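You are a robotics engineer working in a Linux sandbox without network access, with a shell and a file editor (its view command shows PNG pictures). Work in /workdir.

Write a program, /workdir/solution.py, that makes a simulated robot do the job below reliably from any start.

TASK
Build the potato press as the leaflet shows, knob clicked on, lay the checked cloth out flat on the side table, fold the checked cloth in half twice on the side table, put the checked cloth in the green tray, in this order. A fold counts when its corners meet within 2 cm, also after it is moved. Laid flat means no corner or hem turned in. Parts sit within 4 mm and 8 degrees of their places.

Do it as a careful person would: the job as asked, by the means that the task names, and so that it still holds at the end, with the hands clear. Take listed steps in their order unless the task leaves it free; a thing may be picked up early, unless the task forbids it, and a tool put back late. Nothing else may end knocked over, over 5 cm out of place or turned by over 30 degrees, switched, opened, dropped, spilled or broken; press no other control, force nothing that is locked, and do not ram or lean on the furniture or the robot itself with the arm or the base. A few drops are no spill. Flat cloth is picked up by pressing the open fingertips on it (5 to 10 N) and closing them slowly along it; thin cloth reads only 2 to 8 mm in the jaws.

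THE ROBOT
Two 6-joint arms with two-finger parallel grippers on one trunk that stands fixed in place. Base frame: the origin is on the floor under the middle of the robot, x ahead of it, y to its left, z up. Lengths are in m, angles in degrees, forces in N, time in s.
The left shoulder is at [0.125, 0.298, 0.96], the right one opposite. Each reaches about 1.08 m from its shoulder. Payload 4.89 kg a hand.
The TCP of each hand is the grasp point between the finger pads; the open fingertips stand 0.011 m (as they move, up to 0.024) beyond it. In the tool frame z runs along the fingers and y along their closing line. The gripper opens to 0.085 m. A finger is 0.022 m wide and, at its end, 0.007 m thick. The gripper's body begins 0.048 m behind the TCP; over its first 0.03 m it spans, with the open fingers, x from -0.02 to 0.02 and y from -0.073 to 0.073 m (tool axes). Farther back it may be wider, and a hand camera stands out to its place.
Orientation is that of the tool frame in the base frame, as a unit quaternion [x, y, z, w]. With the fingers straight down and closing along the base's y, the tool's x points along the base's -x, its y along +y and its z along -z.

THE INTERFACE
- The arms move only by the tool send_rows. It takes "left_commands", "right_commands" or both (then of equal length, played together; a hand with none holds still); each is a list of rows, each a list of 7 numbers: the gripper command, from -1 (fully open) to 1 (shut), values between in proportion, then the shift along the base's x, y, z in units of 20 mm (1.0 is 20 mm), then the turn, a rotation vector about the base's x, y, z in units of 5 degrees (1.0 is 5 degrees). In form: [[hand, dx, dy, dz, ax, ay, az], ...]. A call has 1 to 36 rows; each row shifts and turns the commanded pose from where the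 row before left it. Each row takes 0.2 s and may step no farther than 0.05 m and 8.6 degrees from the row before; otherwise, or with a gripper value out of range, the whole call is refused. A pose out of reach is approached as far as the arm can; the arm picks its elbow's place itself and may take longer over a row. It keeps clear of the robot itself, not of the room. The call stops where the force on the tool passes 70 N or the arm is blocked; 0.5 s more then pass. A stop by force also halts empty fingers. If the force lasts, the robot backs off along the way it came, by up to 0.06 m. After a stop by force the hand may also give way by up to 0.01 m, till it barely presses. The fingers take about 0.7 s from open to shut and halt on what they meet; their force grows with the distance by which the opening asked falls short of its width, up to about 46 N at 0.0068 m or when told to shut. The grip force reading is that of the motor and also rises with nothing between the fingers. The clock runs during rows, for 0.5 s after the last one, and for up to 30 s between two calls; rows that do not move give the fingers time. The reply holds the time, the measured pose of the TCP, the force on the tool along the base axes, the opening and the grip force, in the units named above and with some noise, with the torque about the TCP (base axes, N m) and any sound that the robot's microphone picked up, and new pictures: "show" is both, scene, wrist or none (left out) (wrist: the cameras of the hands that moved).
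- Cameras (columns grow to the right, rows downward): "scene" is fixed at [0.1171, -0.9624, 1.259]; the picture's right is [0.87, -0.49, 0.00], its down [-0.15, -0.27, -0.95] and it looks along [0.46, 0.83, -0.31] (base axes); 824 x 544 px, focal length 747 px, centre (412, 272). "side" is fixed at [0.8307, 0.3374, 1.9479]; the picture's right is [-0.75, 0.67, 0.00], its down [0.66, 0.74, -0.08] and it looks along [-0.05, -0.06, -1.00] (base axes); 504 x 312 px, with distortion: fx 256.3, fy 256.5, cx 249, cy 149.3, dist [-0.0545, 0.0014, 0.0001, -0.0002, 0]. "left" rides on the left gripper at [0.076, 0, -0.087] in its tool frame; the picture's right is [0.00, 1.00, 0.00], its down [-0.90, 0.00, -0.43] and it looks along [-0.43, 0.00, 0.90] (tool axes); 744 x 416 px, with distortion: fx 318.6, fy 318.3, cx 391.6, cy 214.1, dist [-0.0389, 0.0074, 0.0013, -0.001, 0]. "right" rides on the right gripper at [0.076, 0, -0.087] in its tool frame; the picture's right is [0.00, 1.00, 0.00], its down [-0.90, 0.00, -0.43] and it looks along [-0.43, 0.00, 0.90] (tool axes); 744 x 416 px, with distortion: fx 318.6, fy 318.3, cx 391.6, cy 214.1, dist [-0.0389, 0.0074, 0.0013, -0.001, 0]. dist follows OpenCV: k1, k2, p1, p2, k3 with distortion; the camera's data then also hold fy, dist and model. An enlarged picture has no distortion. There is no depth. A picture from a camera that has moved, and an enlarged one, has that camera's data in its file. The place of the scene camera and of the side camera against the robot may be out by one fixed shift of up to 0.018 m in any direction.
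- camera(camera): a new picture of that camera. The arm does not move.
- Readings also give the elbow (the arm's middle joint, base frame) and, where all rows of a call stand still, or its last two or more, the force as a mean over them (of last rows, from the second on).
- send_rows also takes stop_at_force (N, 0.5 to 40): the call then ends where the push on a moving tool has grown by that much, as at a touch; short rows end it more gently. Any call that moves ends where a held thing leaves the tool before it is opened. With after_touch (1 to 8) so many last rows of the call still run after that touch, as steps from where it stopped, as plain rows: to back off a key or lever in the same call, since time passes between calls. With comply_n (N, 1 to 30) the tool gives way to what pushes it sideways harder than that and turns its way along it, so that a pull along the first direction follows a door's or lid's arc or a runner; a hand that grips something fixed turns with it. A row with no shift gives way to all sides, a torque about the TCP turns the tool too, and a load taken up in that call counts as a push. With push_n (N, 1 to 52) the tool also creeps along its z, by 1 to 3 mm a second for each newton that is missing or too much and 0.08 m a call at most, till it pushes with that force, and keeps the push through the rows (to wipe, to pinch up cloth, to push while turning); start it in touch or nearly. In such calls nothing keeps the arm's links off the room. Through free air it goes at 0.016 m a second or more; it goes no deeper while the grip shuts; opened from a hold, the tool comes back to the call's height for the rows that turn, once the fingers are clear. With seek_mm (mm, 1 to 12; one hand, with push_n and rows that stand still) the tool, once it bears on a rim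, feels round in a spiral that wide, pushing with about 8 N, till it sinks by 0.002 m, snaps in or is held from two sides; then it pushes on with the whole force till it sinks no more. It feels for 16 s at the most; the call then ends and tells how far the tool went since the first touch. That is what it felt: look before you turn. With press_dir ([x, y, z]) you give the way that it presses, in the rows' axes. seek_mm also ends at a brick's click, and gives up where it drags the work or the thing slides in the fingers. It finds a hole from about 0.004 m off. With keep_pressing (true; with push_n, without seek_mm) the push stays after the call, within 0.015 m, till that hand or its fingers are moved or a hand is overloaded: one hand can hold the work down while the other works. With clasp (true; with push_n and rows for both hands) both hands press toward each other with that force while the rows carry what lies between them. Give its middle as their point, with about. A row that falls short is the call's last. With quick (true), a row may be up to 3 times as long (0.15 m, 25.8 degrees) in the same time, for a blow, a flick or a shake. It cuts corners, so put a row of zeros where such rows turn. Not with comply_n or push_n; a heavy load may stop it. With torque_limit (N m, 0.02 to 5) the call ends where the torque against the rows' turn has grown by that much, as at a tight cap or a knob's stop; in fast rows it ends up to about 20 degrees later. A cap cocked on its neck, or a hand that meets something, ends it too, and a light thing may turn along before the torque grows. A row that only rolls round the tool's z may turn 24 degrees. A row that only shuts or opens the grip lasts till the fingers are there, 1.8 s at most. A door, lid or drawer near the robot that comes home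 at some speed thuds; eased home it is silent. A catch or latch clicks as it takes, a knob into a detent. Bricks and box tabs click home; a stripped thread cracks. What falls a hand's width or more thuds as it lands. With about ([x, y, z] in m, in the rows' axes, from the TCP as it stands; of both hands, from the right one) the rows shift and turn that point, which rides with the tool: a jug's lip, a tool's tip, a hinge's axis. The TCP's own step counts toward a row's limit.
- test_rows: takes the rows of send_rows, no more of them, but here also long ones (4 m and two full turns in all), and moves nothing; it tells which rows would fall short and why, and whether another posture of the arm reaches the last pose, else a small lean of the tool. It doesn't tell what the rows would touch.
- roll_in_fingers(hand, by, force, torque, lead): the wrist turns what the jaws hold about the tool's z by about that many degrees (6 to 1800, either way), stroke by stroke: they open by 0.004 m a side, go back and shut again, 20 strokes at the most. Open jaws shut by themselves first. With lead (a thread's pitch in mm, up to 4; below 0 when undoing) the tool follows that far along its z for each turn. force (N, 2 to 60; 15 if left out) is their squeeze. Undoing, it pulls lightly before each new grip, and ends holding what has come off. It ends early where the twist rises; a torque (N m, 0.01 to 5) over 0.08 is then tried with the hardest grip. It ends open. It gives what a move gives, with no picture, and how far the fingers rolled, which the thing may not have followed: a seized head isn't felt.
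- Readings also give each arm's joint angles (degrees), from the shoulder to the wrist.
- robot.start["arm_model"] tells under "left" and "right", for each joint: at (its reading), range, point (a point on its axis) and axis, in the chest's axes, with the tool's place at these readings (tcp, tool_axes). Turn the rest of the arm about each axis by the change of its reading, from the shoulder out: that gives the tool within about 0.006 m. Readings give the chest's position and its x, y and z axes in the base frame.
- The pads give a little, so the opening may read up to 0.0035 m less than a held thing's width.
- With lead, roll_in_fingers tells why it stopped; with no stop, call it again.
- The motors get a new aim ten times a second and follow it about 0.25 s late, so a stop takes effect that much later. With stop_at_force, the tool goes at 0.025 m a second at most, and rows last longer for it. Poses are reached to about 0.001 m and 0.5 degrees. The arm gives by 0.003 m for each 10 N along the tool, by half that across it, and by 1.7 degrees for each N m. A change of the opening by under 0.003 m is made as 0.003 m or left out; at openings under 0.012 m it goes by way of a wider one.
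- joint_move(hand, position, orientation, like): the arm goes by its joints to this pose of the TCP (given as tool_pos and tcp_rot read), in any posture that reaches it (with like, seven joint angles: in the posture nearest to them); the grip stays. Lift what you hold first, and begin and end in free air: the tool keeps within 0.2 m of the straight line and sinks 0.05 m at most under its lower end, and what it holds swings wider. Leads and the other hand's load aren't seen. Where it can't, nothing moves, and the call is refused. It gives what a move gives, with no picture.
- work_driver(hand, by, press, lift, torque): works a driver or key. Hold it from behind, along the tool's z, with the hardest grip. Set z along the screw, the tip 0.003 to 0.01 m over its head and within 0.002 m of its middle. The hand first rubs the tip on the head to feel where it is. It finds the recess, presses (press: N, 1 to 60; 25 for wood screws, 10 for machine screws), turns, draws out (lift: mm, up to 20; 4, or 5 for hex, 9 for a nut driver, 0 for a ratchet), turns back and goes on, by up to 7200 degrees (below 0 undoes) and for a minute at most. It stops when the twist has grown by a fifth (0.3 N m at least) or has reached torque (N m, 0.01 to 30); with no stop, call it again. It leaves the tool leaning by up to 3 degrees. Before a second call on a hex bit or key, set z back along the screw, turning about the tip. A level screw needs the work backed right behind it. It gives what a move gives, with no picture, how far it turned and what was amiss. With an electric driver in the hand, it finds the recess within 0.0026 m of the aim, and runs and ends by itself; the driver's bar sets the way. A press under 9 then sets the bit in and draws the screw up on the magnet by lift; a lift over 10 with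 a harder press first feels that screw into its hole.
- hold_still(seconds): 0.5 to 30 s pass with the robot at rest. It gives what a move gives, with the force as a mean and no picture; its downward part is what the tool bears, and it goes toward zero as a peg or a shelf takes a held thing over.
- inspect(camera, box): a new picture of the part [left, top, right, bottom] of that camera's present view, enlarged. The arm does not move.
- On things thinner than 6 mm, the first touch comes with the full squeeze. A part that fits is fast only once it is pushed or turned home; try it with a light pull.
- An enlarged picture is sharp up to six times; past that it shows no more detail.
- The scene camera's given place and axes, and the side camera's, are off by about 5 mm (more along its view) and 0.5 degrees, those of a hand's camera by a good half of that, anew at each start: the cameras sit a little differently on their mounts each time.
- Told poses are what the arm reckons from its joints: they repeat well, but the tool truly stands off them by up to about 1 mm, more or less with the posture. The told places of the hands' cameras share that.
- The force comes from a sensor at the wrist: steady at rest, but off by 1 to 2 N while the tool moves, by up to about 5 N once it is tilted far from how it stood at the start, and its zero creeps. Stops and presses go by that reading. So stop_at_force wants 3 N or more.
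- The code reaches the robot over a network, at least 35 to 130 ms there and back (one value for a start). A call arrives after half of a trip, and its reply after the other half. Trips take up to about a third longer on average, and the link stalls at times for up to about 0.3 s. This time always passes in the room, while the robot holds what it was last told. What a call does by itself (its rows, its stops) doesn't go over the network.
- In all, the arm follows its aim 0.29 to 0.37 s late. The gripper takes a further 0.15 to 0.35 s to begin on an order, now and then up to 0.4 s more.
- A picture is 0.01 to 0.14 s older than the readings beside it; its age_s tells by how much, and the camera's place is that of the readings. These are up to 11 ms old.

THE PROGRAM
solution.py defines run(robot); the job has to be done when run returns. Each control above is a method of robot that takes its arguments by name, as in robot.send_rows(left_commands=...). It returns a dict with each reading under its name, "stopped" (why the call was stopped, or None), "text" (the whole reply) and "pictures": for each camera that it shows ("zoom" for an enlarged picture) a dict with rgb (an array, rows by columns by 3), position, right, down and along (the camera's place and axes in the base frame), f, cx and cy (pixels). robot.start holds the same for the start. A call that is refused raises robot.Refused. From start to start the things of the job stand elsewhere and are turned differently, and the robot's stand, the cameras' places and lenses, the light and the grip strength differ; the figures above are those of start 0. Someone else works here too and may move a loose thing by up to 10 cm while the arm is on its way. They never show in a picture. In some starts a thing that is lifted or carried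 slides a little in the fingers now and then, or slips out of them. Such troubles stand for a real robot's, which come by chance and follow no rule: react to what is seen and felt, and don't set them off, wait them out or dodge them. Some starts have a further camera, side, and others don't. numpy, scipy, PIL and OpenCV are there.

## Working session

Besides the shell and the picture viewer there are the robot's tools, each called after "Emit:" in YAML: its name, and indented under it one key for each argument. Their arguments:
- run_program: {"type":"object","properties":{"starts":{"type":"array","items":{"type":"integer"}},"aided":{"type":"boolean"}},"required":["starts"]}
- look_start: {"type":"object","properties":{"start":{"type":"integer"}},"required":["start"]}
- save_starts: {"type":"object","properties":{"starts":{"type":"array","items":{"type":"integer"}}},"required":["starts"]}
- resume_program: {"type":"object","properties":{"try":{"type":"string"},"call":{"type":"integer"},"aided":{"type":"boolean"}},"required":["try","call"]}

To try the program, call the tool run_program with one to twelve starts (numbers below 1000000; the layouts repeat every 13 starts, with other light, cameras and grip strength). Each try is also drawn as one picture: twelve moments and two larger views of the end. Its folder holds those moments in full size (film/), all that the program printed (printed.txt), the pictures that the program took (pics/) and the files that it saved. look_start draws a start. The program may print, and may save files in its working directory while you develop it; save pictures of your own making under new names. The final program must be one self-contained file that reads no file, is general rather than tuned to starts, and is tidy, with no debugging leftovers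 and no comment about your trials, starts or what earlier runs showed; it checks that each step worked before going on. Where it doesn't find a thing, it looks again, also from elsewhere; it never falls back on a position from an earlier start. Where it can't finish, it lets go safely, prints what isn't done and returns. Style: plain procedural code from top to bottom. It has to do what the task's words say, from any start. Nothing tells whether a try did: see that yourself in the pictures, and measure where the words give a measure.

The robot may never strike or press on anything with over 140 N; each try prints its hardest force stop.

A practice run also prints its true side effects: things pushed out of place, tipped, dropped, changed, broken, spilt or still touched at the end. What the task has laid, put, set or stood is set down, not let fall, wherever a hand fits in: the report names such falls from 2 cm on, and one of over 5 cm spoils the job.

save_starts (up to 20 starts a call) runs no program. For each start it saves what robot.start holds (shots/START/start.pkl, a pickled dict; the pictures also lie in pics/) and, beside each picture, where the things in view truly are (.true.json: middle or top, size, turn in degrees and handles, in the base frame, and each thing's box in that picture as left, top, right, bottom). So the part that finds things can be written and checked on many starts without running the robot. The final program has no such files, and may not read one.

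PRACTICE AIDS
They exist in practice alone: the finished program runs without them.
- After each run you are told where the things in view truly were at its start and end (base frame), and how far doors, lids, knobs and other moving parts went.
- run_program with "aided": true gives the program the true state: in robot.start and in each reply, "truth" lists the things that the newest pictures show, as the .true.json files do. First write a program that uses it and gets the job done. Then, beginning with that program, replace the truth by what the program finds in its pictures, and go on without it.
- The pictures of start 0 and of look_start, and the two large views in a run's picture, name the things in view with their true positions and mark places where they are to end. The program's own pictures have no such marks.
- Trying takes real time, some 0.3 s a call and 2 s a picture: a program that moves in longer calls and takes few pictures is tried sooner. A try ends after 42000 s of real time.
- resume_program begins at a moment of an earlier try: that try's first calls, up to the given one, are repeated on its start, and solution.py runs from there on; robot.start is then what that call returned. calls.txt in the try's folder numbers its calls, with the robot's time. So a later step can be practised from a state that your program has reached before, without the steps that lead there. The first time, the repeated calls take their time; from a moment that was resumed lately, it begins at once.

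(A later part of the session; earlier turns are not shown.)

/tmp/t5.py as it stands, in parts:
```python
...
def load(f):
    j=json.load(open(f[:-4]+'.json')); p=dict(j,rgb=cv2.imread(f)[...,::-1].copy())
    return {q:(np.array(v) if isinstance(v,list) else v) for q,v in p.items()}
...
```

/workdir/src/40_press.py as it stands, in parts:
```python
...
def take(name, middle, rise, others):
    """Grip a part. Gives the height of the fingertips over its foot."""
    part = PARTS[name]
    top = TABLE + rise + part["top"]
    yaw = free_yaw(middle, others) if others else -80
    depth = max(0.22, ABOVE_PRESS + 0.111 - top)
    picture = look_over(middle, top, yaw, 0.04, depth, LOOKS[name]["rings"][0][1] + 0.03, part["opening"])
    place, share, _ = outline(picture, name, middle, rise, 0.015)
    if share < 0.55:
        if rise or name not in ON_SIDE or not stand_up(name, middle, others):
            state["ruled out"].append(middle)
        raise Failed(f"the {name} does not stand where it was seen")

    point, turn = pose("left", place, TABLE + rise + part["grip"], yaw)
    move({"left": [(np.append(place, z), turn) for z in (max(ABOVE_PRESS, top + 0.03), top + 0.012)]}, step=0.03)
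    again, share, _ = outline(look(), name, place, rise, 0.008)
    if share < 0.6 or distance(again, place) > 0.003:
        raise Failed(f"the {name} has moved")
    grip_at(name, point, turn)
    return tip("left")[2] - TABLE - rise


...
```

Emit:
run_program:
  starts: [1,2,3,4,5,6,7,8,9,10,11,12]
  aided: true

```text
start 1: the program ran to its end; ended at 262 s after 152 calls; force stops 0; side effects: none; picture: runs/031_start1/film.png
truly, at the start (base frame, m): press beaker middle [0.867, 0.509, 0.777], turned 35.0 degrees; press sieve middle [0.884, 0.685, 0.775], turned -173.0 degrees; press plunger middle [0.764, 0.662, 0.789], turned 48.0 degrees; guide lid middle [0.738, 0.516, 0.751], turned -85.0 degrees; press knob middle [0.851, 0.386, 0.755], turned 57.0 degrees; checked cloth middle [0.905, 0.208, 0.76], its own corners [[0.807, 0.223, 0.75], [0.872, 0.165, 0.741], [0.994, 0.139, 0.741], [0.984, 0.364, 0.747]], 32% lying open; cloth tray top [0.868, -0.178, 0.744], turned -65.0 degrees; green tray middle [0.868, -0.178, 0.752], turned -65.0 degrees
truly, at the end (base frame, m): press beaker middle [0.868, 0.509, 0.777], turned 35.0 degrees; press sieve middle [0.867, 0.509, 0.805], turned 81.0 degrees; press plunger middle [0.867, 0.51, 0.822], turned 13.0 degrees; guide lid middle [0.867, 0.509, 0.845], turned -120.0 degrees; press knob middle [0.867, 0.51, 0.873], turned 73.0 degrees; checked cloth middle [0.905, 0.208, 0.76], its own corners [[0.807, 0.223, 0.75], [0.872, 0.165, 0.741], [0.994, 0.139, 0.741], [0.984, 0.364, 0.747]], 32% lying open; cloth tray top [0.868, -0.178, 0.744], turned -65.0 degrees; potato press leaflet middle [1.073, 0.608, 0.873], turned -88.0 degrees; green tray middle [0.868, -0.178, 0.752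], turned -65.0 degrees
truly, parts that move: door lever turns from 0 (shut) to 40 (open) degrees: -0 at the start, -0 to -0 on the way, -0 at the end

start 2: the program ran to its end; ended at 295 s after 174 calls; force stops 0; side effects: none; picture: runs/031_start2/film.png
truly, at the start (base frame, m): press beaker middle [0.781, 0.367, 0.777], turned -83.0 degrees; press sieve middle [0.876, 0.505, 0.775], turned -29.0 degrees; press plunger middle [0.739, 0.72, 0.789], turned -128.0 degrees; guide lid middle [0.718, 0.555, 0.751], turned -119.0 degrees; press knob middle [0.642, 0.39, 0.755], turned -62.0 degrees; checked cloth middle [0.922, 0.186, 0.76], its own corners [[0.837, 0.208, 0.761], [0.894, 0.136, 0.741], [1.01, 0.121, 0.741], [0.974, 0.35, 0.741]], 29% lying open; side table top [0.895, 0.2, 0.74], turned -90.0 degrees; cloth tray top [0.865, -0.165, 0.744], turned -71.0 degrees; green tray middle [0.865, -0.165, 0.752], turned -71.0 degrees
truly, at the end (base frame, m): press beaker middle [0.781, 0.365, 0.777], turned -83.0 degrees; press sieve middle [0.751, 0.456, 0.775], turned 51.0 degrees; press plunger middle [0.739, 0.72, 0.789], turned -128.0 degrees; guide lid middle [0.718, 0.555, 0.751], turned -119.0 degrees; press knob middle [0.644, 0.396, 0.758], turned -155.0 degrees; checked cloth middle [0.922, 0.186, 0.76], its own corners [[0.837, 0.208, 0.761], [0.894, 0.136, 0.741], [1.01, 0.121, 0.741], [0.974, 0.35, 0.741]], 29% lying open; side table top [0.895, 0.2, 0.74], turned -90.0 degrees; cloth tray top [0.865, -0.165, 0.744], turned -71.0 degrees; green tray middle [0.865, -0.165, 0.752], turned -71.0 degrees
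truly, parts that move: door lever turns from 0 (shut) to 40 (open) degrees: -0 at the start, -0 to -0 on the way, -0 at the end
the sieve is not to be seen

start 3: the program ran to its end; ended at 471 s after 277 calls; force stops 0; side effects: none; picture: runs/031_start3/film.png
truly, at the start (base frame, m): press beaker middle [0.817, 0.53, 0.777], turned 169.0 degrees; press sieve middle [0.876, 0.699, 0.775], turned 37.0 degrees; press plunger middle [0.726, 0.694, 0.789], turned 96.0 degrees; guide lid middle [0.646, 0.539, 0.751], turned -51.0 degrees; press knob middle [0.812, 0.414, 0.755], turned -63.0 degrees; checked cloth middle [0.887, 0.206, 0.762], its own corners [[0.796, 0.22, 0.749], [0.854, 0.148, 0.741], [0.96, 0.128, 0.741], [0.965, 0.355, 0.762]], 29% lying open; cloth tray top [0.848, -0.153, 0.744], turned -117.0 degrees; green tray middle [0.848, -0.153, 0.752], turned -117.0 degrees
truly, at the end (base frame, m): press beaker middle [0.827, 0.53, 0.777], turned 171.0 degrees; press sieve middle [0.828, 0.531, 0.805], turned -23.0 degrees; press plunger middle [0.829, 0.532, 0.822], turned 60.0 degrees; guide lid middle [0.83, 0.532, 0.845], turned -89.0 degrees; press knob middle [0.747, 0.493, 0.758], turned 106.0 degrees; checked cloth middle [0.887, 0.206, 0.762], its own corners [[0.796, 0.22, 0.749], [0.854, 0.148, 0.741], [0.96, 0.128, 0.741], [0.965, 0.355, 0.762]], 29% lying open; cloth tray top [0.848, -0.153, 0.744], turned -117.0 degrees; potato press leaflet middle [1.077, 0.595, 0.873], turned -92.0 degrees; green tray middle [0.848, -0.153, 0.752], turned -117.0 degrees
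truly, parts that move: door lever turns from 0 (shut) to 40 (open) degrees: -0 at the start, -0 to -0 on the way, -0 at the end
the fingers met something over the knob

start 4: the program ran to its end; ended at 260 s after 196 calls; force stops 0; side effects: none; picture: runs/031_start4/film.png
truly, at the start (base frame, m): press beaker middle [0.765, 0.409, 0.777], turned 36.0 degrees; press sieve middle [0.895, 0.638, 0.775], turned -49.0 degrees; press plunger middle [0.773, 0.607, 0.789], turned 89.0 degrees; guide lid middle [0.663, 0.624, 0.751], turned -162.0 degrees; press knob middle [0.652, 0.451, 0.755], turned 24.0 degrees; checked cloth middle [0.819, 0.182, 0.76], its own corners [[0.744, 0.226, 0.741], [0.78, 0.135, 0.741], [0.916, 0.113, 0.741], [0.9, 0.333, 0.741]], 31% lying open; side table top [0.895, 0.2, 0.74], turned -90.0 degrees; cloth tray top [0.889, -0.061, 0.744], turned -97.0 degrees; door lever middle [0.489, 0.972, 1.021], turned to -0.0 degrees (shut 0.0, open 40.0); green tray middle [0.889, -0.061, 0.752], turned -97.0 degrees
truly, at the end (base frame, m): press beaker middle [0.77, 0.4, 0.777], turned 38.0 degrees; press sieve middle [0.77, 0.4, 0.805], turned -130.0 degrees; press plunger middle [0.77, 0.4, 0.822], turned 69.0 degrees; guide lid middle [0.77, 0.4, 0.845], turned 163.0 degrees; press knob middle [0.687, 0.453, 0.755], turned 62.0 degrees; checked cloth middle [0.819, 0.182, 0.76], its own corners [[0.744, 0.226, 0.741], [0.78, 0.135, 0.741], [0.916, 0.113, 0.741], [0.9, 0.333, 0.741]], 31% lying open; side table top [0.895, 0.2, 0.74], turned -90.0 degrees; cloth tray top [0.889, -0.061, 0.744], turned -97.0 degrees; potato press leaflet middle [1.084, 0.605, 0.873], turned -90.0 degrees
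truly, parts that move: door lever turns from 0 (shut) to 40 (open) degrees: -0 at the start, -0 to -0 on the way, -0 at the end
the knob has moved

start 5: the program ran to its end; ended at 235 s after 135 calls; force stops 0; side effects: press knob is still touched; picture: runs/031_start5/film.png
truly, at the start (base frame, m): press beaker middle [0.765, 0.416, 0.777], turned -2.0 degrees; press sieve middle [0.872, 0.634, 0.775], turned -108.0 degrees; press plunger middle [0.683, 0.685, 0.789], turned -19.0 degrees; guide lid middle [0.737, 0.556, 0.751], turned -87.0 degrees; press knob middle [0.665, 0.354, 0.755], turned -13.0 degrees; checked cloth middle [0.857, 0.148, 0.759], its own corners [[0.764, 0.157, 0.75], [0.812, 0.087, 0.741], [0.938, 0.07, 0.741], [0.903, 0.309, 0.741]], 28% lying open; side table top [0.895, 0.2, 0.74], turned -90.0 degrees; cloth tray top [0.894, -0.114, 0.744], turned -99.0 degrees
truly, at the end (base frame, m): press beaker middle [0.757, 0.4, 0.777], turned -13.0 degrees; press sieve middle [0.758, 0.399, 0.805], turned -177.0 degrees; press plunger middle [0.758, 0.398, 0.822], turned -56.0 degrees; guide lid middle [0.758, 0.398, 0.845], turned -124.0 degrees; press knob middle [0.717, 0.45, 0.906], turned 19.0 degrees; checked cloth middle [0.857, 0.148, 0.759], its own corners [[0.764, 0.157, 0.75], [0.812, 0.087, 0.741], [0.938, 0.07, 0.741], [0.903, 0.309, 0.741]], 28% lying open; side table top [0.895, 0.2, 0.74], turned -90.0 degrees; cloth tray top [0.894, -0.114, 0.744], turned -99.0 degrees; potato press leaflet middle [1.073, 0.53, 0.873], turned -90.0 degrees
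an arm fell short of its aim

start 6: the program ran to its end; ended at 260 s after 152 calls; force stops 0; side effects: none; picture: runs/031_start6/film.png
truly, at the start (base frame, m): press beaker middle [0.797, 0.457, 0.777], turned -80.0 degrees; press sieve middle [0.877, 0.641, 0.775], turned -85.0 degrees; press plunger middle [0.697, 0.701, 0.789], turned 137.0 degrees; guide lid middle [0.657, 0.551, 0.751], turned -46.0 degrees; press knob middle [0.67, 0.332, 0.755], turned -8.0 degrees; checked cloth middle [0.827, 0.215, 0.76], its own corners [[0.733, 0.242, 0.746], [0.798, 0.165, 0.741], [0.935, 0.163, 0.741], [0.826, 0.347, 0.741]], 27% lying open; side table top [0.895, 0.25, 0.74], turned -90.0 degrees; cloth tray top [0.792, -0.116, 0.744], turned -65.0 degrees
truly, at the end (base frame, m): press beaker middle [0.797, 0.457, 0.777], turned -80.0 degrees; press sieve middle [0.796, 0.456, 0.805], turned -157.0 degrees; press plunger middle [0.797, 0.456, 0.822], turned 103.0 degrees; guide lid middle [0.797, 0.455, 0.845], turned -85.0 degrees; press knob middle [0.797, 0.456, 0.873], turned 141.0 degrees; checked cloth middle [0.827, 0.215, 0.76], its own corners [[0.733, 0.242, 0.746], [0.798, 0.165, 0.741], [0.935, 0.163, 0.741], [0.826, 0.347, 0.741]], 27% lying open; side table top [0.895, 0.25, 0.74], turned -90.0 degrees; cloth tray top [0.792, -0.116, 0.744], turned -65.0 degrees; potato press leaflet middle [1.084, 0.655, 0.873], turned -90.0 degrees; green tray middle [0.792, -0.116, 0.752], turned -65.0 degrees
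truly, parts that move: door lever turns from 0 (shut) to 40 (open) degrees: -0 at the start, -0 to -0 on the way, -0 at the end

start 7: the program ran to its end; ended at 263 s after 161 calls; force stops 0; side effects: none; picture: runs/031_start7/film.png
truly, at the start (base frame, m): press beaker middle [0.867, 0.447, 0.777], turned -80.0 degrees; press sieve middle [0.904, 0.587, 0.775], turned -84.0 degrees; press plunger middle [0.79, 0.657, 0.789], turned -11.0 degrees; guide lid middle [0.74, 0.393, 0.751], turned 11.0 degrees; press knob middle [0.657, 0.511, 0.755], turned 64.0 degrees; checked cloth middle [0.847, 0.15, 0.765], its own corners [[0.778, 0.184, 0.741], [0.834, 0.091, 0.741], [0.926, 0.085, 0.741], [0.846, 0.266, 0.764]], 18% lying open; cloth tray top [0.826, -0.07, 0.744], turned -104.0 degrees; green tray middle [0.826, -0.07, 0.752], turned -104.0 degrees
truly, at the end (base frame, m): press beaker middle [0.87, 0.438, 0.777], turned -79.0 degrees; press sieve middle [0.87, 0.438, 0.805], turned 90.0 degrees; press plunger middle [0.87, 0.438, 0.822], turned -46.0 degrees; guide lid middle [0.87, 0.438, 0.845], turned -54.0 degrees; press knob middle [0.87, 0.438, 0.873], turned -143.0 degrees; checked cloth middle [0.847, 0.15, 0.765], its own corners [[0.778, 0.184, 0.741], [0.834, 0.091, 0.741], [0.926, 0.085, 0.741], [0.846, 0.266, 0.764]], 18% lying open; cloth tray top [0.826, -0.07, 0.744], turned -104.0 degrees; potato press leaflet middle [1.084, 0.605, 0.873], turned -90.0 degrees; green tray middle [0.826, -0.07, 0.752], turned -104.0 degrees
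truly, parts that move: door lever turns from 0 (shut) to 40 (open) degrees: -0 at the start, -0 to -0 on the way, -0 at the end

start 8: the program ran to its end; ended at 265 s after 161 calls; force stops 0; side effects: none; picture: runs/031_start8/film.png
truly, at the start (base frame, m): press beaker middle [0.9, 0.45, 0.777], turned -45.0 degrees; press sieve middle [0.899, 0.63, 0.775], turned -164.0 degrees; press plunger middle [0.696, 0.642, 0.789], turned 173.0 degrees; guide lid middle [0.69, 0.422, 0.751], turned 70.0 degrees; press knob middle [0.789, 0.468, 0.755], turned 10.0 degrees; checked cloth middle [0.862, 0.168, 0.761], its own corners [[0.777, 0.213, 0.752], [0.827, 0.123, 0.741], [0.923, 0.07, 0.741], [0.964, 0.298, 0.741]], 30% lying open; side table top [0.895, 0.2, 0.74], turned -90.0 degrees; cloth tray top [0.858, -0.165, 0.744], turned -116.0 degrees; door lever middle [0.489, 0.972, 1.021], turned to -0.0 degrees (shut 0.0, open 40.0)
truly, at the end (base frame, m): press beaker middle [0.912, 0.448, 0.777], turned -42.0 degrees; press sieve middle [0.913, 0.449, 0.805], turned 111.0 degrees; press plunger middle [0.914, 0.45, 0.822], turned 137.0 degrees; guide lid middle [0.913, 0.451, 0.845], turned -26.0 degrees; press knob middle [0.914, 0.45, 0.873], turned 102.0 degrees; checked cloth middle [0.862, 0.168, 0.761], its own corners [[0.777, 0.213, 0.752], [0.827, 0.123, 0.741], [0.923, 0.07, 0.741], [0.964, 0.298, 0.741]], 30% lying open; side table top [0.895, 0.2, 0.74], turned -90.0 degrees; cloth tray top [0.858, -0.165, 0.744], turned -116.0 degrees; potato press leaflet middle [1.084, 0.605, 0.873], turned -90.0 degrees; green tray middle [0.858, -0.165, 0.752], turned -116.0 degrees
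truly, parts that move: door lever turns from 0 (shut) to 40 (open) degrees: -0 at the start, -0 to -0 on the way, -0 at the end

start 9: the program ran to its end; ended at 217 s after 147 calls; force stops 0; side effects: none; picture: runs/031_start9/film.png
truly, at the start (base frame, m): press beaker middle [0.878, 0.494, 0.777], turned -58.0 degrees; press sieve middle [0.882, 0.663, 0.775], turned -1.0 degrees; press plunger middle [0.745, 0.585, 0.789], turned -90.0 degrees; guide lid middle [0.708, 0.346, 0.751], turned 179.0 degrees; press knob middle [0.666, 0.676, 0.755], turned -113.0 degrees; checked cloth middle [0.828, 0.141, 0.762], its own corners [[0.738, 0.175, 0.748], [0.795, 0.091, 0.741], [0.908, 0.054, 0.741], [0.908, 0.291, 0.741]], 31% lying open; side table top [0.895, 0.2, 0.74], turned -90.0 degrees; cloth tray top [0.839, -0.081, 0.744], turned -94.0 degrees; green tray middle [0.839, -0.081, 0.752], turned -94.0 degrees
truly, at the end (base frame, m): press beaker middle [0.886, 0.495, 0.777], turned -58.0 degrees; press sieve middle [0.807, 0.552, 0.781], turned -55.0 degrees; press plunger middle [0.748, 0.589, 0.789], turned -92.0 degrees; guide lid middle [0.708, 0.346, 0.751], turned 179.0 degrees; press knob middle [0.671, 0.682, 0.758], turned 146.0 degrees; checked cloth middle [0.828, 0.141, 0.762], its own corners [[0.738, 0.175, 0.748], [0.795, 0.091, 0.741], [0.908, 0.054, 0.741], [0.908, 0.291, 0.741]], 31% lying open; side table top [0.895, 0.2, 0.74], turned -90.0 degrees; cloth tray top [0.839, -0.081, 0.744], turned -94.0 degrees; potato press leaflet middle [1.074, 0.603, 0.873], turned -91.0 degrees
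truly, parts that move: door lever turns from 0 (shut) to 40 (open) degrees: -0 at the start, -0 to -0 on the way, -0 at the end
the sieve has moved

start 10: the program ran to its end; ended at 272 s after 175 calls; force stops 0; side effects: none; picture: runs/031_start10/film.png
truly, at the start (base frame, m): press beaker middle [0.886, 0.443, 0.777], turned -88.0 degrees; press sieve middle [0.908, 0.598, 0.775], turned -135.0 degrees; press plunger middle [0.776, 0.543, 0.789], turned -99.0 degrees; guide lid middle [0.714, 0.41, 0.751], turned -15.0 degrees; press knob middle [0.66, 0.645, 0.755], turned -79.0 degrees; checked cloth middle [0.907, 0.173, 0.76], its own corners [[0.812, 0.186, 0.741], [0.896, 0.115, 0.741], [1.013, 0.124, 0.741], [0.911, 0.348, 0.741]], 35% lying open; side table top [0.895, 0.2, 0.74], turned -90.0 degrees; cloth tray top [0.891, -0.086, 0.744], turned -99.0 degrees
truly, at the end (base frame, m): press beaker middle [0.886, 0.443, 0.777], turned -88.0 degrees; press sieve middle [0.887, 0.443, 0.805], turned -159.0 degrees; press plunger middle [0.888, 0.443, 0.822], turned -107.0 degrees; guide lid middle [0.887, 0.444, 0.845], turned -50.0 degrees; press knob middle [0.888, 0.443, 0.873], turned 53.0 degrees; checked cloth middle [0.907, 0.173, 0.76], its own corners [[0.812, 0.186, 0.741], [0.896, 0.115, 0.741], [1.013, 0.124, 0.741], [0.911, 0.348, 0.741]], 35% lying open; side table top [0.895, 0.2, 0.74], turned -90.0 degrees; cloth tray top [0.891, -0.086, 0.744], turned -99.0 degrees; potato press leaflet middle [1.084, 0.605, 0.873], turned -90.0 degrees
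truly, parts that move: door lever turns from 0 (shut) to 40 (open) degrees: -0 at the start, -0 to -0 on the way, -0 at the end

start 11: the program ran to its end; ended at 264 s after 165 calls; force stops 0; side effects: none; picture: runs/031_start11/film.png
truly, at the start (base frame, m): press beaker middle [0.678, 0.304, 0.777], turned 115.0 degrees; press sieve middle [0.895, 0.58, 0.775], turned 109.0 degrees; press plunger middle [0.684, 0.686, 0.789], turned -166.0 degrees; guide lid middle [0.745, 0.504, 0.751], turned -92.0 degrees; press knob middle [0.765, 0.403, 0.755], turned -91.0 degrees; checked cloth middle [0.868, 0.136, 0.762], its own corners [[0.776, 0.176, 0.741], [0.844, 0.078, 0.741], [0.947, 0.069, 0.741], [0.884, 0.293, 0.741]], 30% lying open; side table top [0.895, 0.2, 0.74], turned -90.0 degrees; cloth tray top [0.838, -0.102, 0.744], turned -120.0 degrees; green tray middle [0.838, -0.102, 0.752], turned -120.0 degrees
truly, at the end (base frame, m): press beaker middle [0.678, 0.304, 0.777], turned 115.0 degrees; press sieve middle [0.678, 0.304, 0.805], turned 22.0 degrees; press plunger middle [0.679, 0.305, 0.822], turned 159.0 degrees; guide lid middle [0.678, 0.306, 0.845], turned -113.0 degrees; press knob middle [0.679, 0.305, 0.873], turned -8.0 degrees; checked cloth middle [0.868, 0.136, 0.762], its own corners [[0.776, 0.176, 0.741], [0.844, 0.078, 0.741], [0.947, 0.069, 0.741], [0.884, 0.293, 0.741]], 30% lying open; side table top [0.895, 0.2, 0.74], turned -90.0 degrees; cloth tray top [0.838, -0.102, 0.744], turned -120.0 degrees; green tray middle [0.838, -0.102, 0.752], turned -120.0 degrees
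truly, parts that move: door lever turns from 0 (shut) to 40 (open) degrees: -0 at the start, -0 to -0 on the way, -0 at the end

start 12: the program ran to its end; ended at 178 s after 139 calls; force stops 0; side effects: none; picture: runs/031_start12/film.png
truly, at the start (base frame, m): press beaker middle [0.874, 0.477, 0.777], turned -55.0 degrees; press sieve middle [0.862, 0.625, 0.775], turned -125.0 degrees; press plunger middle [0.718, 0.646, 0.789], turned -44.0 degrees; guide lid middle [0.717, 0.504, 0.751], turned -90.0 degrees; press knob middle [0.673, 0.352, 0.755], turned 111.0 degrees; checked cloth middle [0.818, 0.135, 0.766], its own corners [[0.751, 0.177, 0.748], [0.785, 0.082, 0.741], [0.913, 0.059, 0.744], [0.792, 0.207, 0.78]], 19% lying open; side table top [0.895, 0.2, 0.74], turned -90.0 degrees; cloth tray top [0.925, -0.111, 0.744], turned -69.0 degrees
truly, at the end (base frame, m): press beaker middle [0.895, 0.471, 0.777], turned -53.0 degrees; press sieve middle [0.792, 0.642, 0.781], turned -136.0 degrees; press plunger middle [0.715, 0.648, 0.789], turned -44.0 degrees; guide lid middle [0.717, 0.504, 0.751], turned -90.0 degrees; press knob middle [0.795, 0.553, 0.755], turned 43.0 degrees; checked cloth middle [0.818, 0.135, 0.766], its own corners [[0.751, 0.177, 0.748], [0.785, 0.082, 0.741], [0.913, 0.059, 0.744], [0.792, 0.207, 0.78]], 19% lying open; side table top [0.895, 0.2, 0.74], turned -90.0 degrees; cloth tray top [0.925, -0.111, 0.744], turned -69.0 degrees; potato press leaflet middle [1.074, 0.608, 0.873], turned -89.0 degrees
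the sieve has moved
```

```bash
cd /workdir; for n in 1 2 3 4 5 6 7 8 9 10 11 12; do echo "== $n: $(grep -E '^(LAID|TURNED|LAYFAIL|BUILD|OK stand_up|FAIL stand_up|FAIL take|FAIL put_on|FAIL put_back|OK build|FAIL build|CRASH)' runs/031_start$n/log.txt | sed -e 's/does not stand where it was seen/nostand/' -e "s/\['//;s/'\]//" -e 's/the fingers met something over the/met/' -e 's/FAIL /F:/' -e 's/OK /ok:/' | uniq -c | awk '{c=$1;$1="";printf "%s%s;", $0,(c>1?" x"c:"")}' | cut -c1-620)"; done
```

```text
== 1:  LAID sieve [669,610] 240 0.75; LAID knob [667,485] 268 0.94; TURNED knob 85; BUILD; ok:stand_up knob; F:take knob the knob nostand; ok:build_press [];
== 2:  LAID sieve [864,745] 20 0.76; LAID knob [873,625] 272 0.94; TURNED knob -105; BUILD; F:put_on sieve the sieve is not in the fingers; F:put_on sieve stopped in row 7 (left hand): the held thing left the tool; the commanded pose is now the measured one; F:take sieve an arm fell short of its aim; ok:stand_up sieve; F:take sieve the sieve nostand; ok:stand_up sieve; F:take sieve the sieve nostand; ok:stand_up sieve; F:take sieve the sieve nostand; F:build_press [] the sieve is not to be seen;
== 3:  LAID sieve [728,610] 188 0.72; LAID knob [748,487] 284 0.92; LAYF:knob met knob; BUILD; F:stand_up knob met knob; F:take knob met knob; F:stand_up knob met knob; F:take knob met knob; F:stand_up knob met knob; F:take knob met knob; F:stand_up knob met knob; F:take knob met knob; F:stand_up knob met knob; F:take knob met knob; F:stand_up knob met knob; F:take knob met knob; F:stand_up knob met knob; F:take knob met knob; F:stand_up knob met knob; F:take knob met knob; F:stand_up knob met knob; F:take knob met knob; F:stand_up knob met knob; F:take knob met knob; F:build_press [] met knob;
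== 4:  LAID sieve [868,608] 216 0.78; LAID knob [694,452] 332 0.85; BUILD; F:take knob the knob has moved x10; F:build_press [] the knob has moved;
== 5:  LAID sieve [867,767] 228 0.8; LAYF:sieve met sieve; LAID knob [869,524] 268 0.93; TURNED knob -10; BUILD; F:stand_up knob stopped in row 7 (left hand): the arm was blocked (forearm on something outside); the commanded pose is now the measured one; F:take knob stopped in row 7 (left hand): the arm was blocked (forearm on something outside); the commanded pose is now the measured one; F:put_back knob an arm fell short of its aim; F:build_press [] an arm fell short of its aim;
== 6:  LAID sieve [853,759] 36 0.78; LAID knob [854,687] 260 0.94; TURNED knob 115; BUILD; ok:stand_up knob; F:take knob the knob nostand; ok:build_press [];
== 7:  LAID sieve [814,587] 220 0.78; LAID knob [653,687] 260 0.94; TURNED knob -70; BUILD; ok:stand_up knob; F:take knob the knob nostand; F:take knob the knob has moved; ok:build_press [];
== 8:  LAID sieve [852,753] 96 0.76; LAID knob [785,487] 268 0.95; TURNED knob 50; BUILD; F:take plunger the plunger has moved; ok:stand_up knob; F:take knob the knob nostand; ok:build_press [];
== 9:  LAID sieve [810,560] 188 0.74; LAID knob [666,644] 268 0.95; TURNED knob -135; BUILD; F:take sieve the sieve has moved x10; F:build_press [] the sieve has moved;
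== 10:  F:take sieve the sieve has moved; LAYF:sieve the sieve has moved; LAID knob [667,685] 268 0.94; TURNED knob 10; BUILD; F:put_on sieve the sieve is not in the fingers; F:take plunger the plunger has moved x2; ok:stand_up knob; F:take knob the knob nostand; ok:build_press [];
== 11:  LAID sieve [860,740] 36 0.77; LAID knob [868,565] 268 0.95; TURNED knob 145; BUILD; F:put_on lid the lid is not in the fingers; ok:stand_up knob; F:take knob the knob nostand; ok:build_press [];
== 12:  LAID sieve [799,646] 204 0.77; LAID knob [790,549] 204 0.84; BUILD; F:take sieve the sieve has moved x10; F:build_press [] the sieve has moved;
```

```bash
cd /workdir && python - <<'E'
import pickle,glob,cv2,numpy as np,sys
sys.path.insert(0,'dev')
out=[]
def add(f,name):
    p=pickle.load(open(f,'rb')); t=[t for t in p['truth'] if name in t['name']]
    i=p['rgb'][...,::-1]; s=min(370/i.shape[1],230/i.shape[0]); i=cv2.resize(i,None,fx=s,fy=s); i=np.pad(i,((0,230-i.shape[0]),(0,370-i.shape[1]),(0,0))).copy()
    cv2.putText(i,f.split('start')[1][:16]+(' tilt %s %s'%(t[0].get('tilt'),t[0]['centre']) if t else ''),(2,12),0,.36,(0,255,255),1); out.append(i)
for f in sorted(glob.glob('runs/031_start2/p*standup*Z.pkl')): add(f,'sieve')
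add(sorted(glob.glob('runs/031_start2/p*findparts*.pkl'))[-5],'sieve')
add(sorted(glob.glob('runs/031_start4/p*take*Z.pkl'))[-1],'knob')
add(sorted(glob.glob('runs/031_start9/p*take*Z.pkl'))[-1],'sieve')
add(sorted(glob.glob('runs/031_start12/p*take*Z.pkl'))[-1],'sieve')
add(sorted(glob.glob('runs/031_start3/p*standup*Z.pkl'))[-1],'knob')
add(sorted(glob.glob('runs/031_start5/p*lay*Z.pkl'))[1],'sieve')
while len(out)%4: out.append(out[0]*0)
cv2.imwrite('m.png',np.vstack([np.hstack(out[k:k+4]) for k in range(0,len(out),4)]))
E
awk '/^BUILD/{f=1} f' runs/031_start2/log.txt | grep -vE "OK spot|pic|search/" | cut -c1-135 | sed -n 8,52p; grep -A1 -B3 "FAIL stand_up" runs/031_start5/log.txt | cut -c1-150
```

```text
OK take ['sieve'] 0.042
  113.8 #67 put_on/build_press/experiment 3 l [874,747,897] F[0,1,1] w55.0 STOP stopped in row 3 (left hand): the held thing left the t
FAIL put_on ['sieve'] the sieve is not in the fingers
  115.4 #68 set_fingers/put_back/build_press 4 l [874,747,897] F[0,1,0] w0.0  
  117.1 #69 set_fingers/let_go/put_back 1 l [874,747,897] F[0,1,1] w84.6  
  118.3 #70 let_go/put_back/build_press 2 l [875,747,936] F[-1,0,0] w84.6  
OK put_back ['sieve'] 
  124.0 #73 look_over/take/build_press 9 l [897,713,919] F[0,0,1] w84.6  
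OK outline ['sieve'] ([0.8704, 0.7389], 1.0)
  125.8 #75 take/build_press/experiment 5 l [870,739,822] F[0,1,0] w84.6  
OK outline ['sieve'] ([0.8708, 0.7386], 1.0)
  128.3 #77 grip_at/take/build_press 4 l [871,740,782] F[0,1,1] w84.6  
  130.3 #78 set_fingers/grip_at/take 1 l [871,739,782] F[-1,2,1] w79.6  
OK take ['sieve'] 0.0423
  131.6 #79 put_on/build_press/experiment 3 l [871,739,897] F[-1,1,-2] w79.6  
  133.9 #80 aim_at_press/put_on/build_press 11 l [826,481,897] F[0,1,0] w9.7 STOP stopped in row 7 (left hand): the held thing left the
FAIL aim_at_press ['sieve'] stopped in row 7 (left hand): the held thing left the tool; the commanded pose is now the measured one
FAIL put_on ['sieve'] stopped in row 7 (left hand): the held thing left the tool; the commanded pose is now the measured one
  135.4 #81 set_fingers/put_back/build_press 4 l [826,481,897] F[0,2,0] w0.0  
  137.4 #82 set_fingers/let_go/put_back 1 l [826,481,897] F[0,2,0] w84.6  
  138.5 #83 let_go/put_back/build_press 2 l [826,481,936] F[0,0,1] w84.6  
OK put_back ['sieve'] 
  150.1 #88 look_over/take/build_press 15 l [993,-110,919] F[-1,-1,0] w84.6  
FAIL take ['sieve'] an arm fell short of its aim
  151.1 #89 set_fingers/let_go/put_back 1 l [993,-110,919] F[-1,-1,0] w84.6  
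  152.2 #90 let_go/put_back/build_press 2 l [991,-109,959] F[0,0,-1] w84.6  
OK put_back ['sieve'] 
  166.9 #97 look_over/take/build_press 13 l [902,186,920] F[0,1,0] w84.6  
OK outline ['sieve'] ([0.876, 0.2161], 0.36)
  168.7 #99 look_over/stand_up/take 5 l [883,176,930] F[0,1,0] w84.6  
OK on_its_side ['sieve'] ([0.8765, 0.1768], 4, 0.48)
OK stand_up ['sieve'] 
FAIL take ['sieve'] the sieve does not stand where it was seen
  170.3 #101 set_fingers/let_go/put_back 1 l [883,176,930] F[0,1,0] w84.6  
  171.4 #102 let_go/put_back/build_press 2 l [883,176,970] F[-1,0,0] w84.6  
OK put_back ['sieve'] 
  190.0 #113 set_fingers/let_go/put_back 1 l [900,350,1129] F[0,0,0] w84.6  
  191.1 #114 let_go/put_back/build_press 2 l [889,351,1170] F[0,0,0] w84.6  
OK put_back ['sieve'] 
  211.7 #125 set_fingers/let_go/put_back 1 l [899,350,1130] F[0,0,1] w84.6  
  212.9 #126 let_go/put_back/build_press 2 l [888,351,1170] F[-1,1,0] w84.6  
OK put_back ['sieve'] 
  227.8 #133 look_over/take/build_press 13 l [900,186,919] F[1,0,0] w84.6  
OK outline ['sieve'] ([0.8768, 0.2156], 0.37)
  230.5 #135 look_over/stand_up/take 5 l [883,176,931] F[0,0,0] w84.6  
  222.9 #131 stand_up/take/build_press 36 l [825,625,905] F[0,-1,-1] w39.2  
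  226.7 #132 stand_up/take/build_press 15 l [870,700,785] F[-1,1,-1] w39.2  
  229.5 #133 stand_up/take/build_press 7 l [872,708,784] F[-1,2,-2] w39.2 STOP stopped in row 7 (left hand): the arm was blocked (forearm on something
FAIL stand_up ['knob'] stopped in row 7 (left hand): the arm was blocked (forearm on something outside); the commanded pose is now the measured one
FAIL take ['knob'] stopped in row 7 (left hand): the arm was blocked (forearm on something outside); the commanded pose is now the measured oneTraceback (most recent call last):
  File "<stdin>", line 14, in <module>
IndexError: list index out of range
```

View /workdir/m.png

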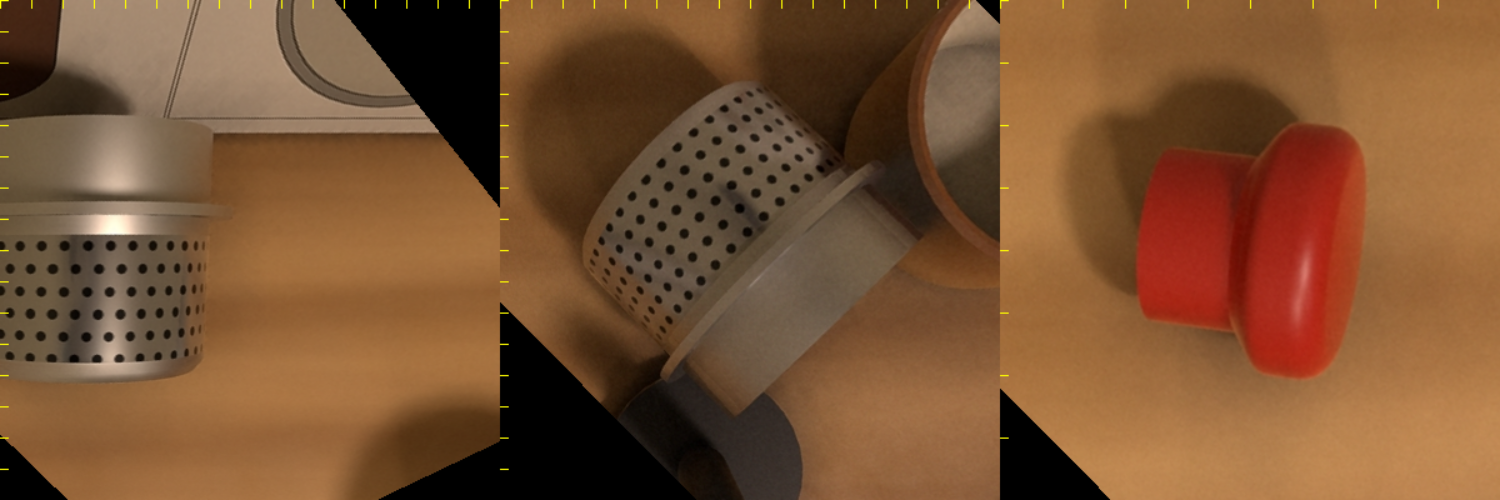

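```bash
cd /workdir && python - <<'E'
import pickle,glob,cv2,numpy as np,sys
out=[]
def add(f,name):
    p=pickle.load(open(f,'rb')); t=[t for t in p['truth'] if name in t['name']]
    i=p['rgb'][...,::-1]; s=min(480/i.shape[1],270/i.shape[0]); i=cv2.resize(i,None,fx=s,fy=s); i=np.pad(i,((0,270-i.shape[0]),(0,480-i.shape[1]),(0,0))).copy()
    cv2.putText(i,f.split('start')[1][:16]+(' tilt %s %s'%(t[0].get('tilt'),t[0]['centre']) if t else ''),(2,12),0,.45,(0,255,255),1); out.append(i)
G=lambda n,k:sorted(glob.glob(f'runs/031_start{n}/p*{k}*.pkl'))
add(G(2,'findparts')[-5],'sieve')
add(G(4,'take*Z')[-1],'knob')
add(G(9,'take*Z')[-1],'sieve')
add(G(12,'take*Z')[-1],'sieve')
add(G(3,'standup')[-1],'knob')
add(G(5,'lay')[1] if G(5,'lay') else G(5,'experimentZ')[-3],'sieve')
cv2.imwrite('m.png',np.vstack([np.hstack(out[k:k+3]) for k in range(0,len(out),3)]))
E
grep "OK spot \['sieve'\]" runs/031_start2/log.txt | tail -12 | cut -c18- | tr '\n' ' '; grep -E "outline" runs/031_start4/log.txt | tail -4;  grep -E "outline" runs/031_start9/log.txt | tail -2; grep -E "outline" runs/031_start12/log.txt | tail -2
```

```text
 ([1.1583, -0.2037], 0.45)  ([0.9697, 0.3285], 0.24)  ([1.1641, 0.0733], 0.37)  ([0.8854, 0.1456], 0.27)  ([0.748, 0.4569], 0.44)  ([1.1603, -0.2122], 0.4)  ([0.8749, 0.2121], 0.46)  ([0.7475, 0.4549], 0.43)  ([1.1579, -0.198], 0.43)  ([0.9711, 0.3288], 0.24)  ([1.1635, 0.0715], 0.36)  ([0.8861, 0.1443], 0.27) OK outline ['knob'] ([0.686, 0.454], 0.94)
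OK outline ['knob'] ([0.681, 0.459], 0.73)
OK outline ['knob'] ([0.686, 0.4541], 0.94)
OK outline ['knob'] ([0.6813, 0.4586], 0.73)
OK outline ['sieve'] ([0.8082, 0.5484], 0.89)
OK outline ['sieve'] ([0.8095, 0.5464], 0.41)
OK outline ['sieve'] ([0.7952, 0.6401], 0.91)
OK outline ['sieve'] ([0.7965, 0.6396], 0.58)
```

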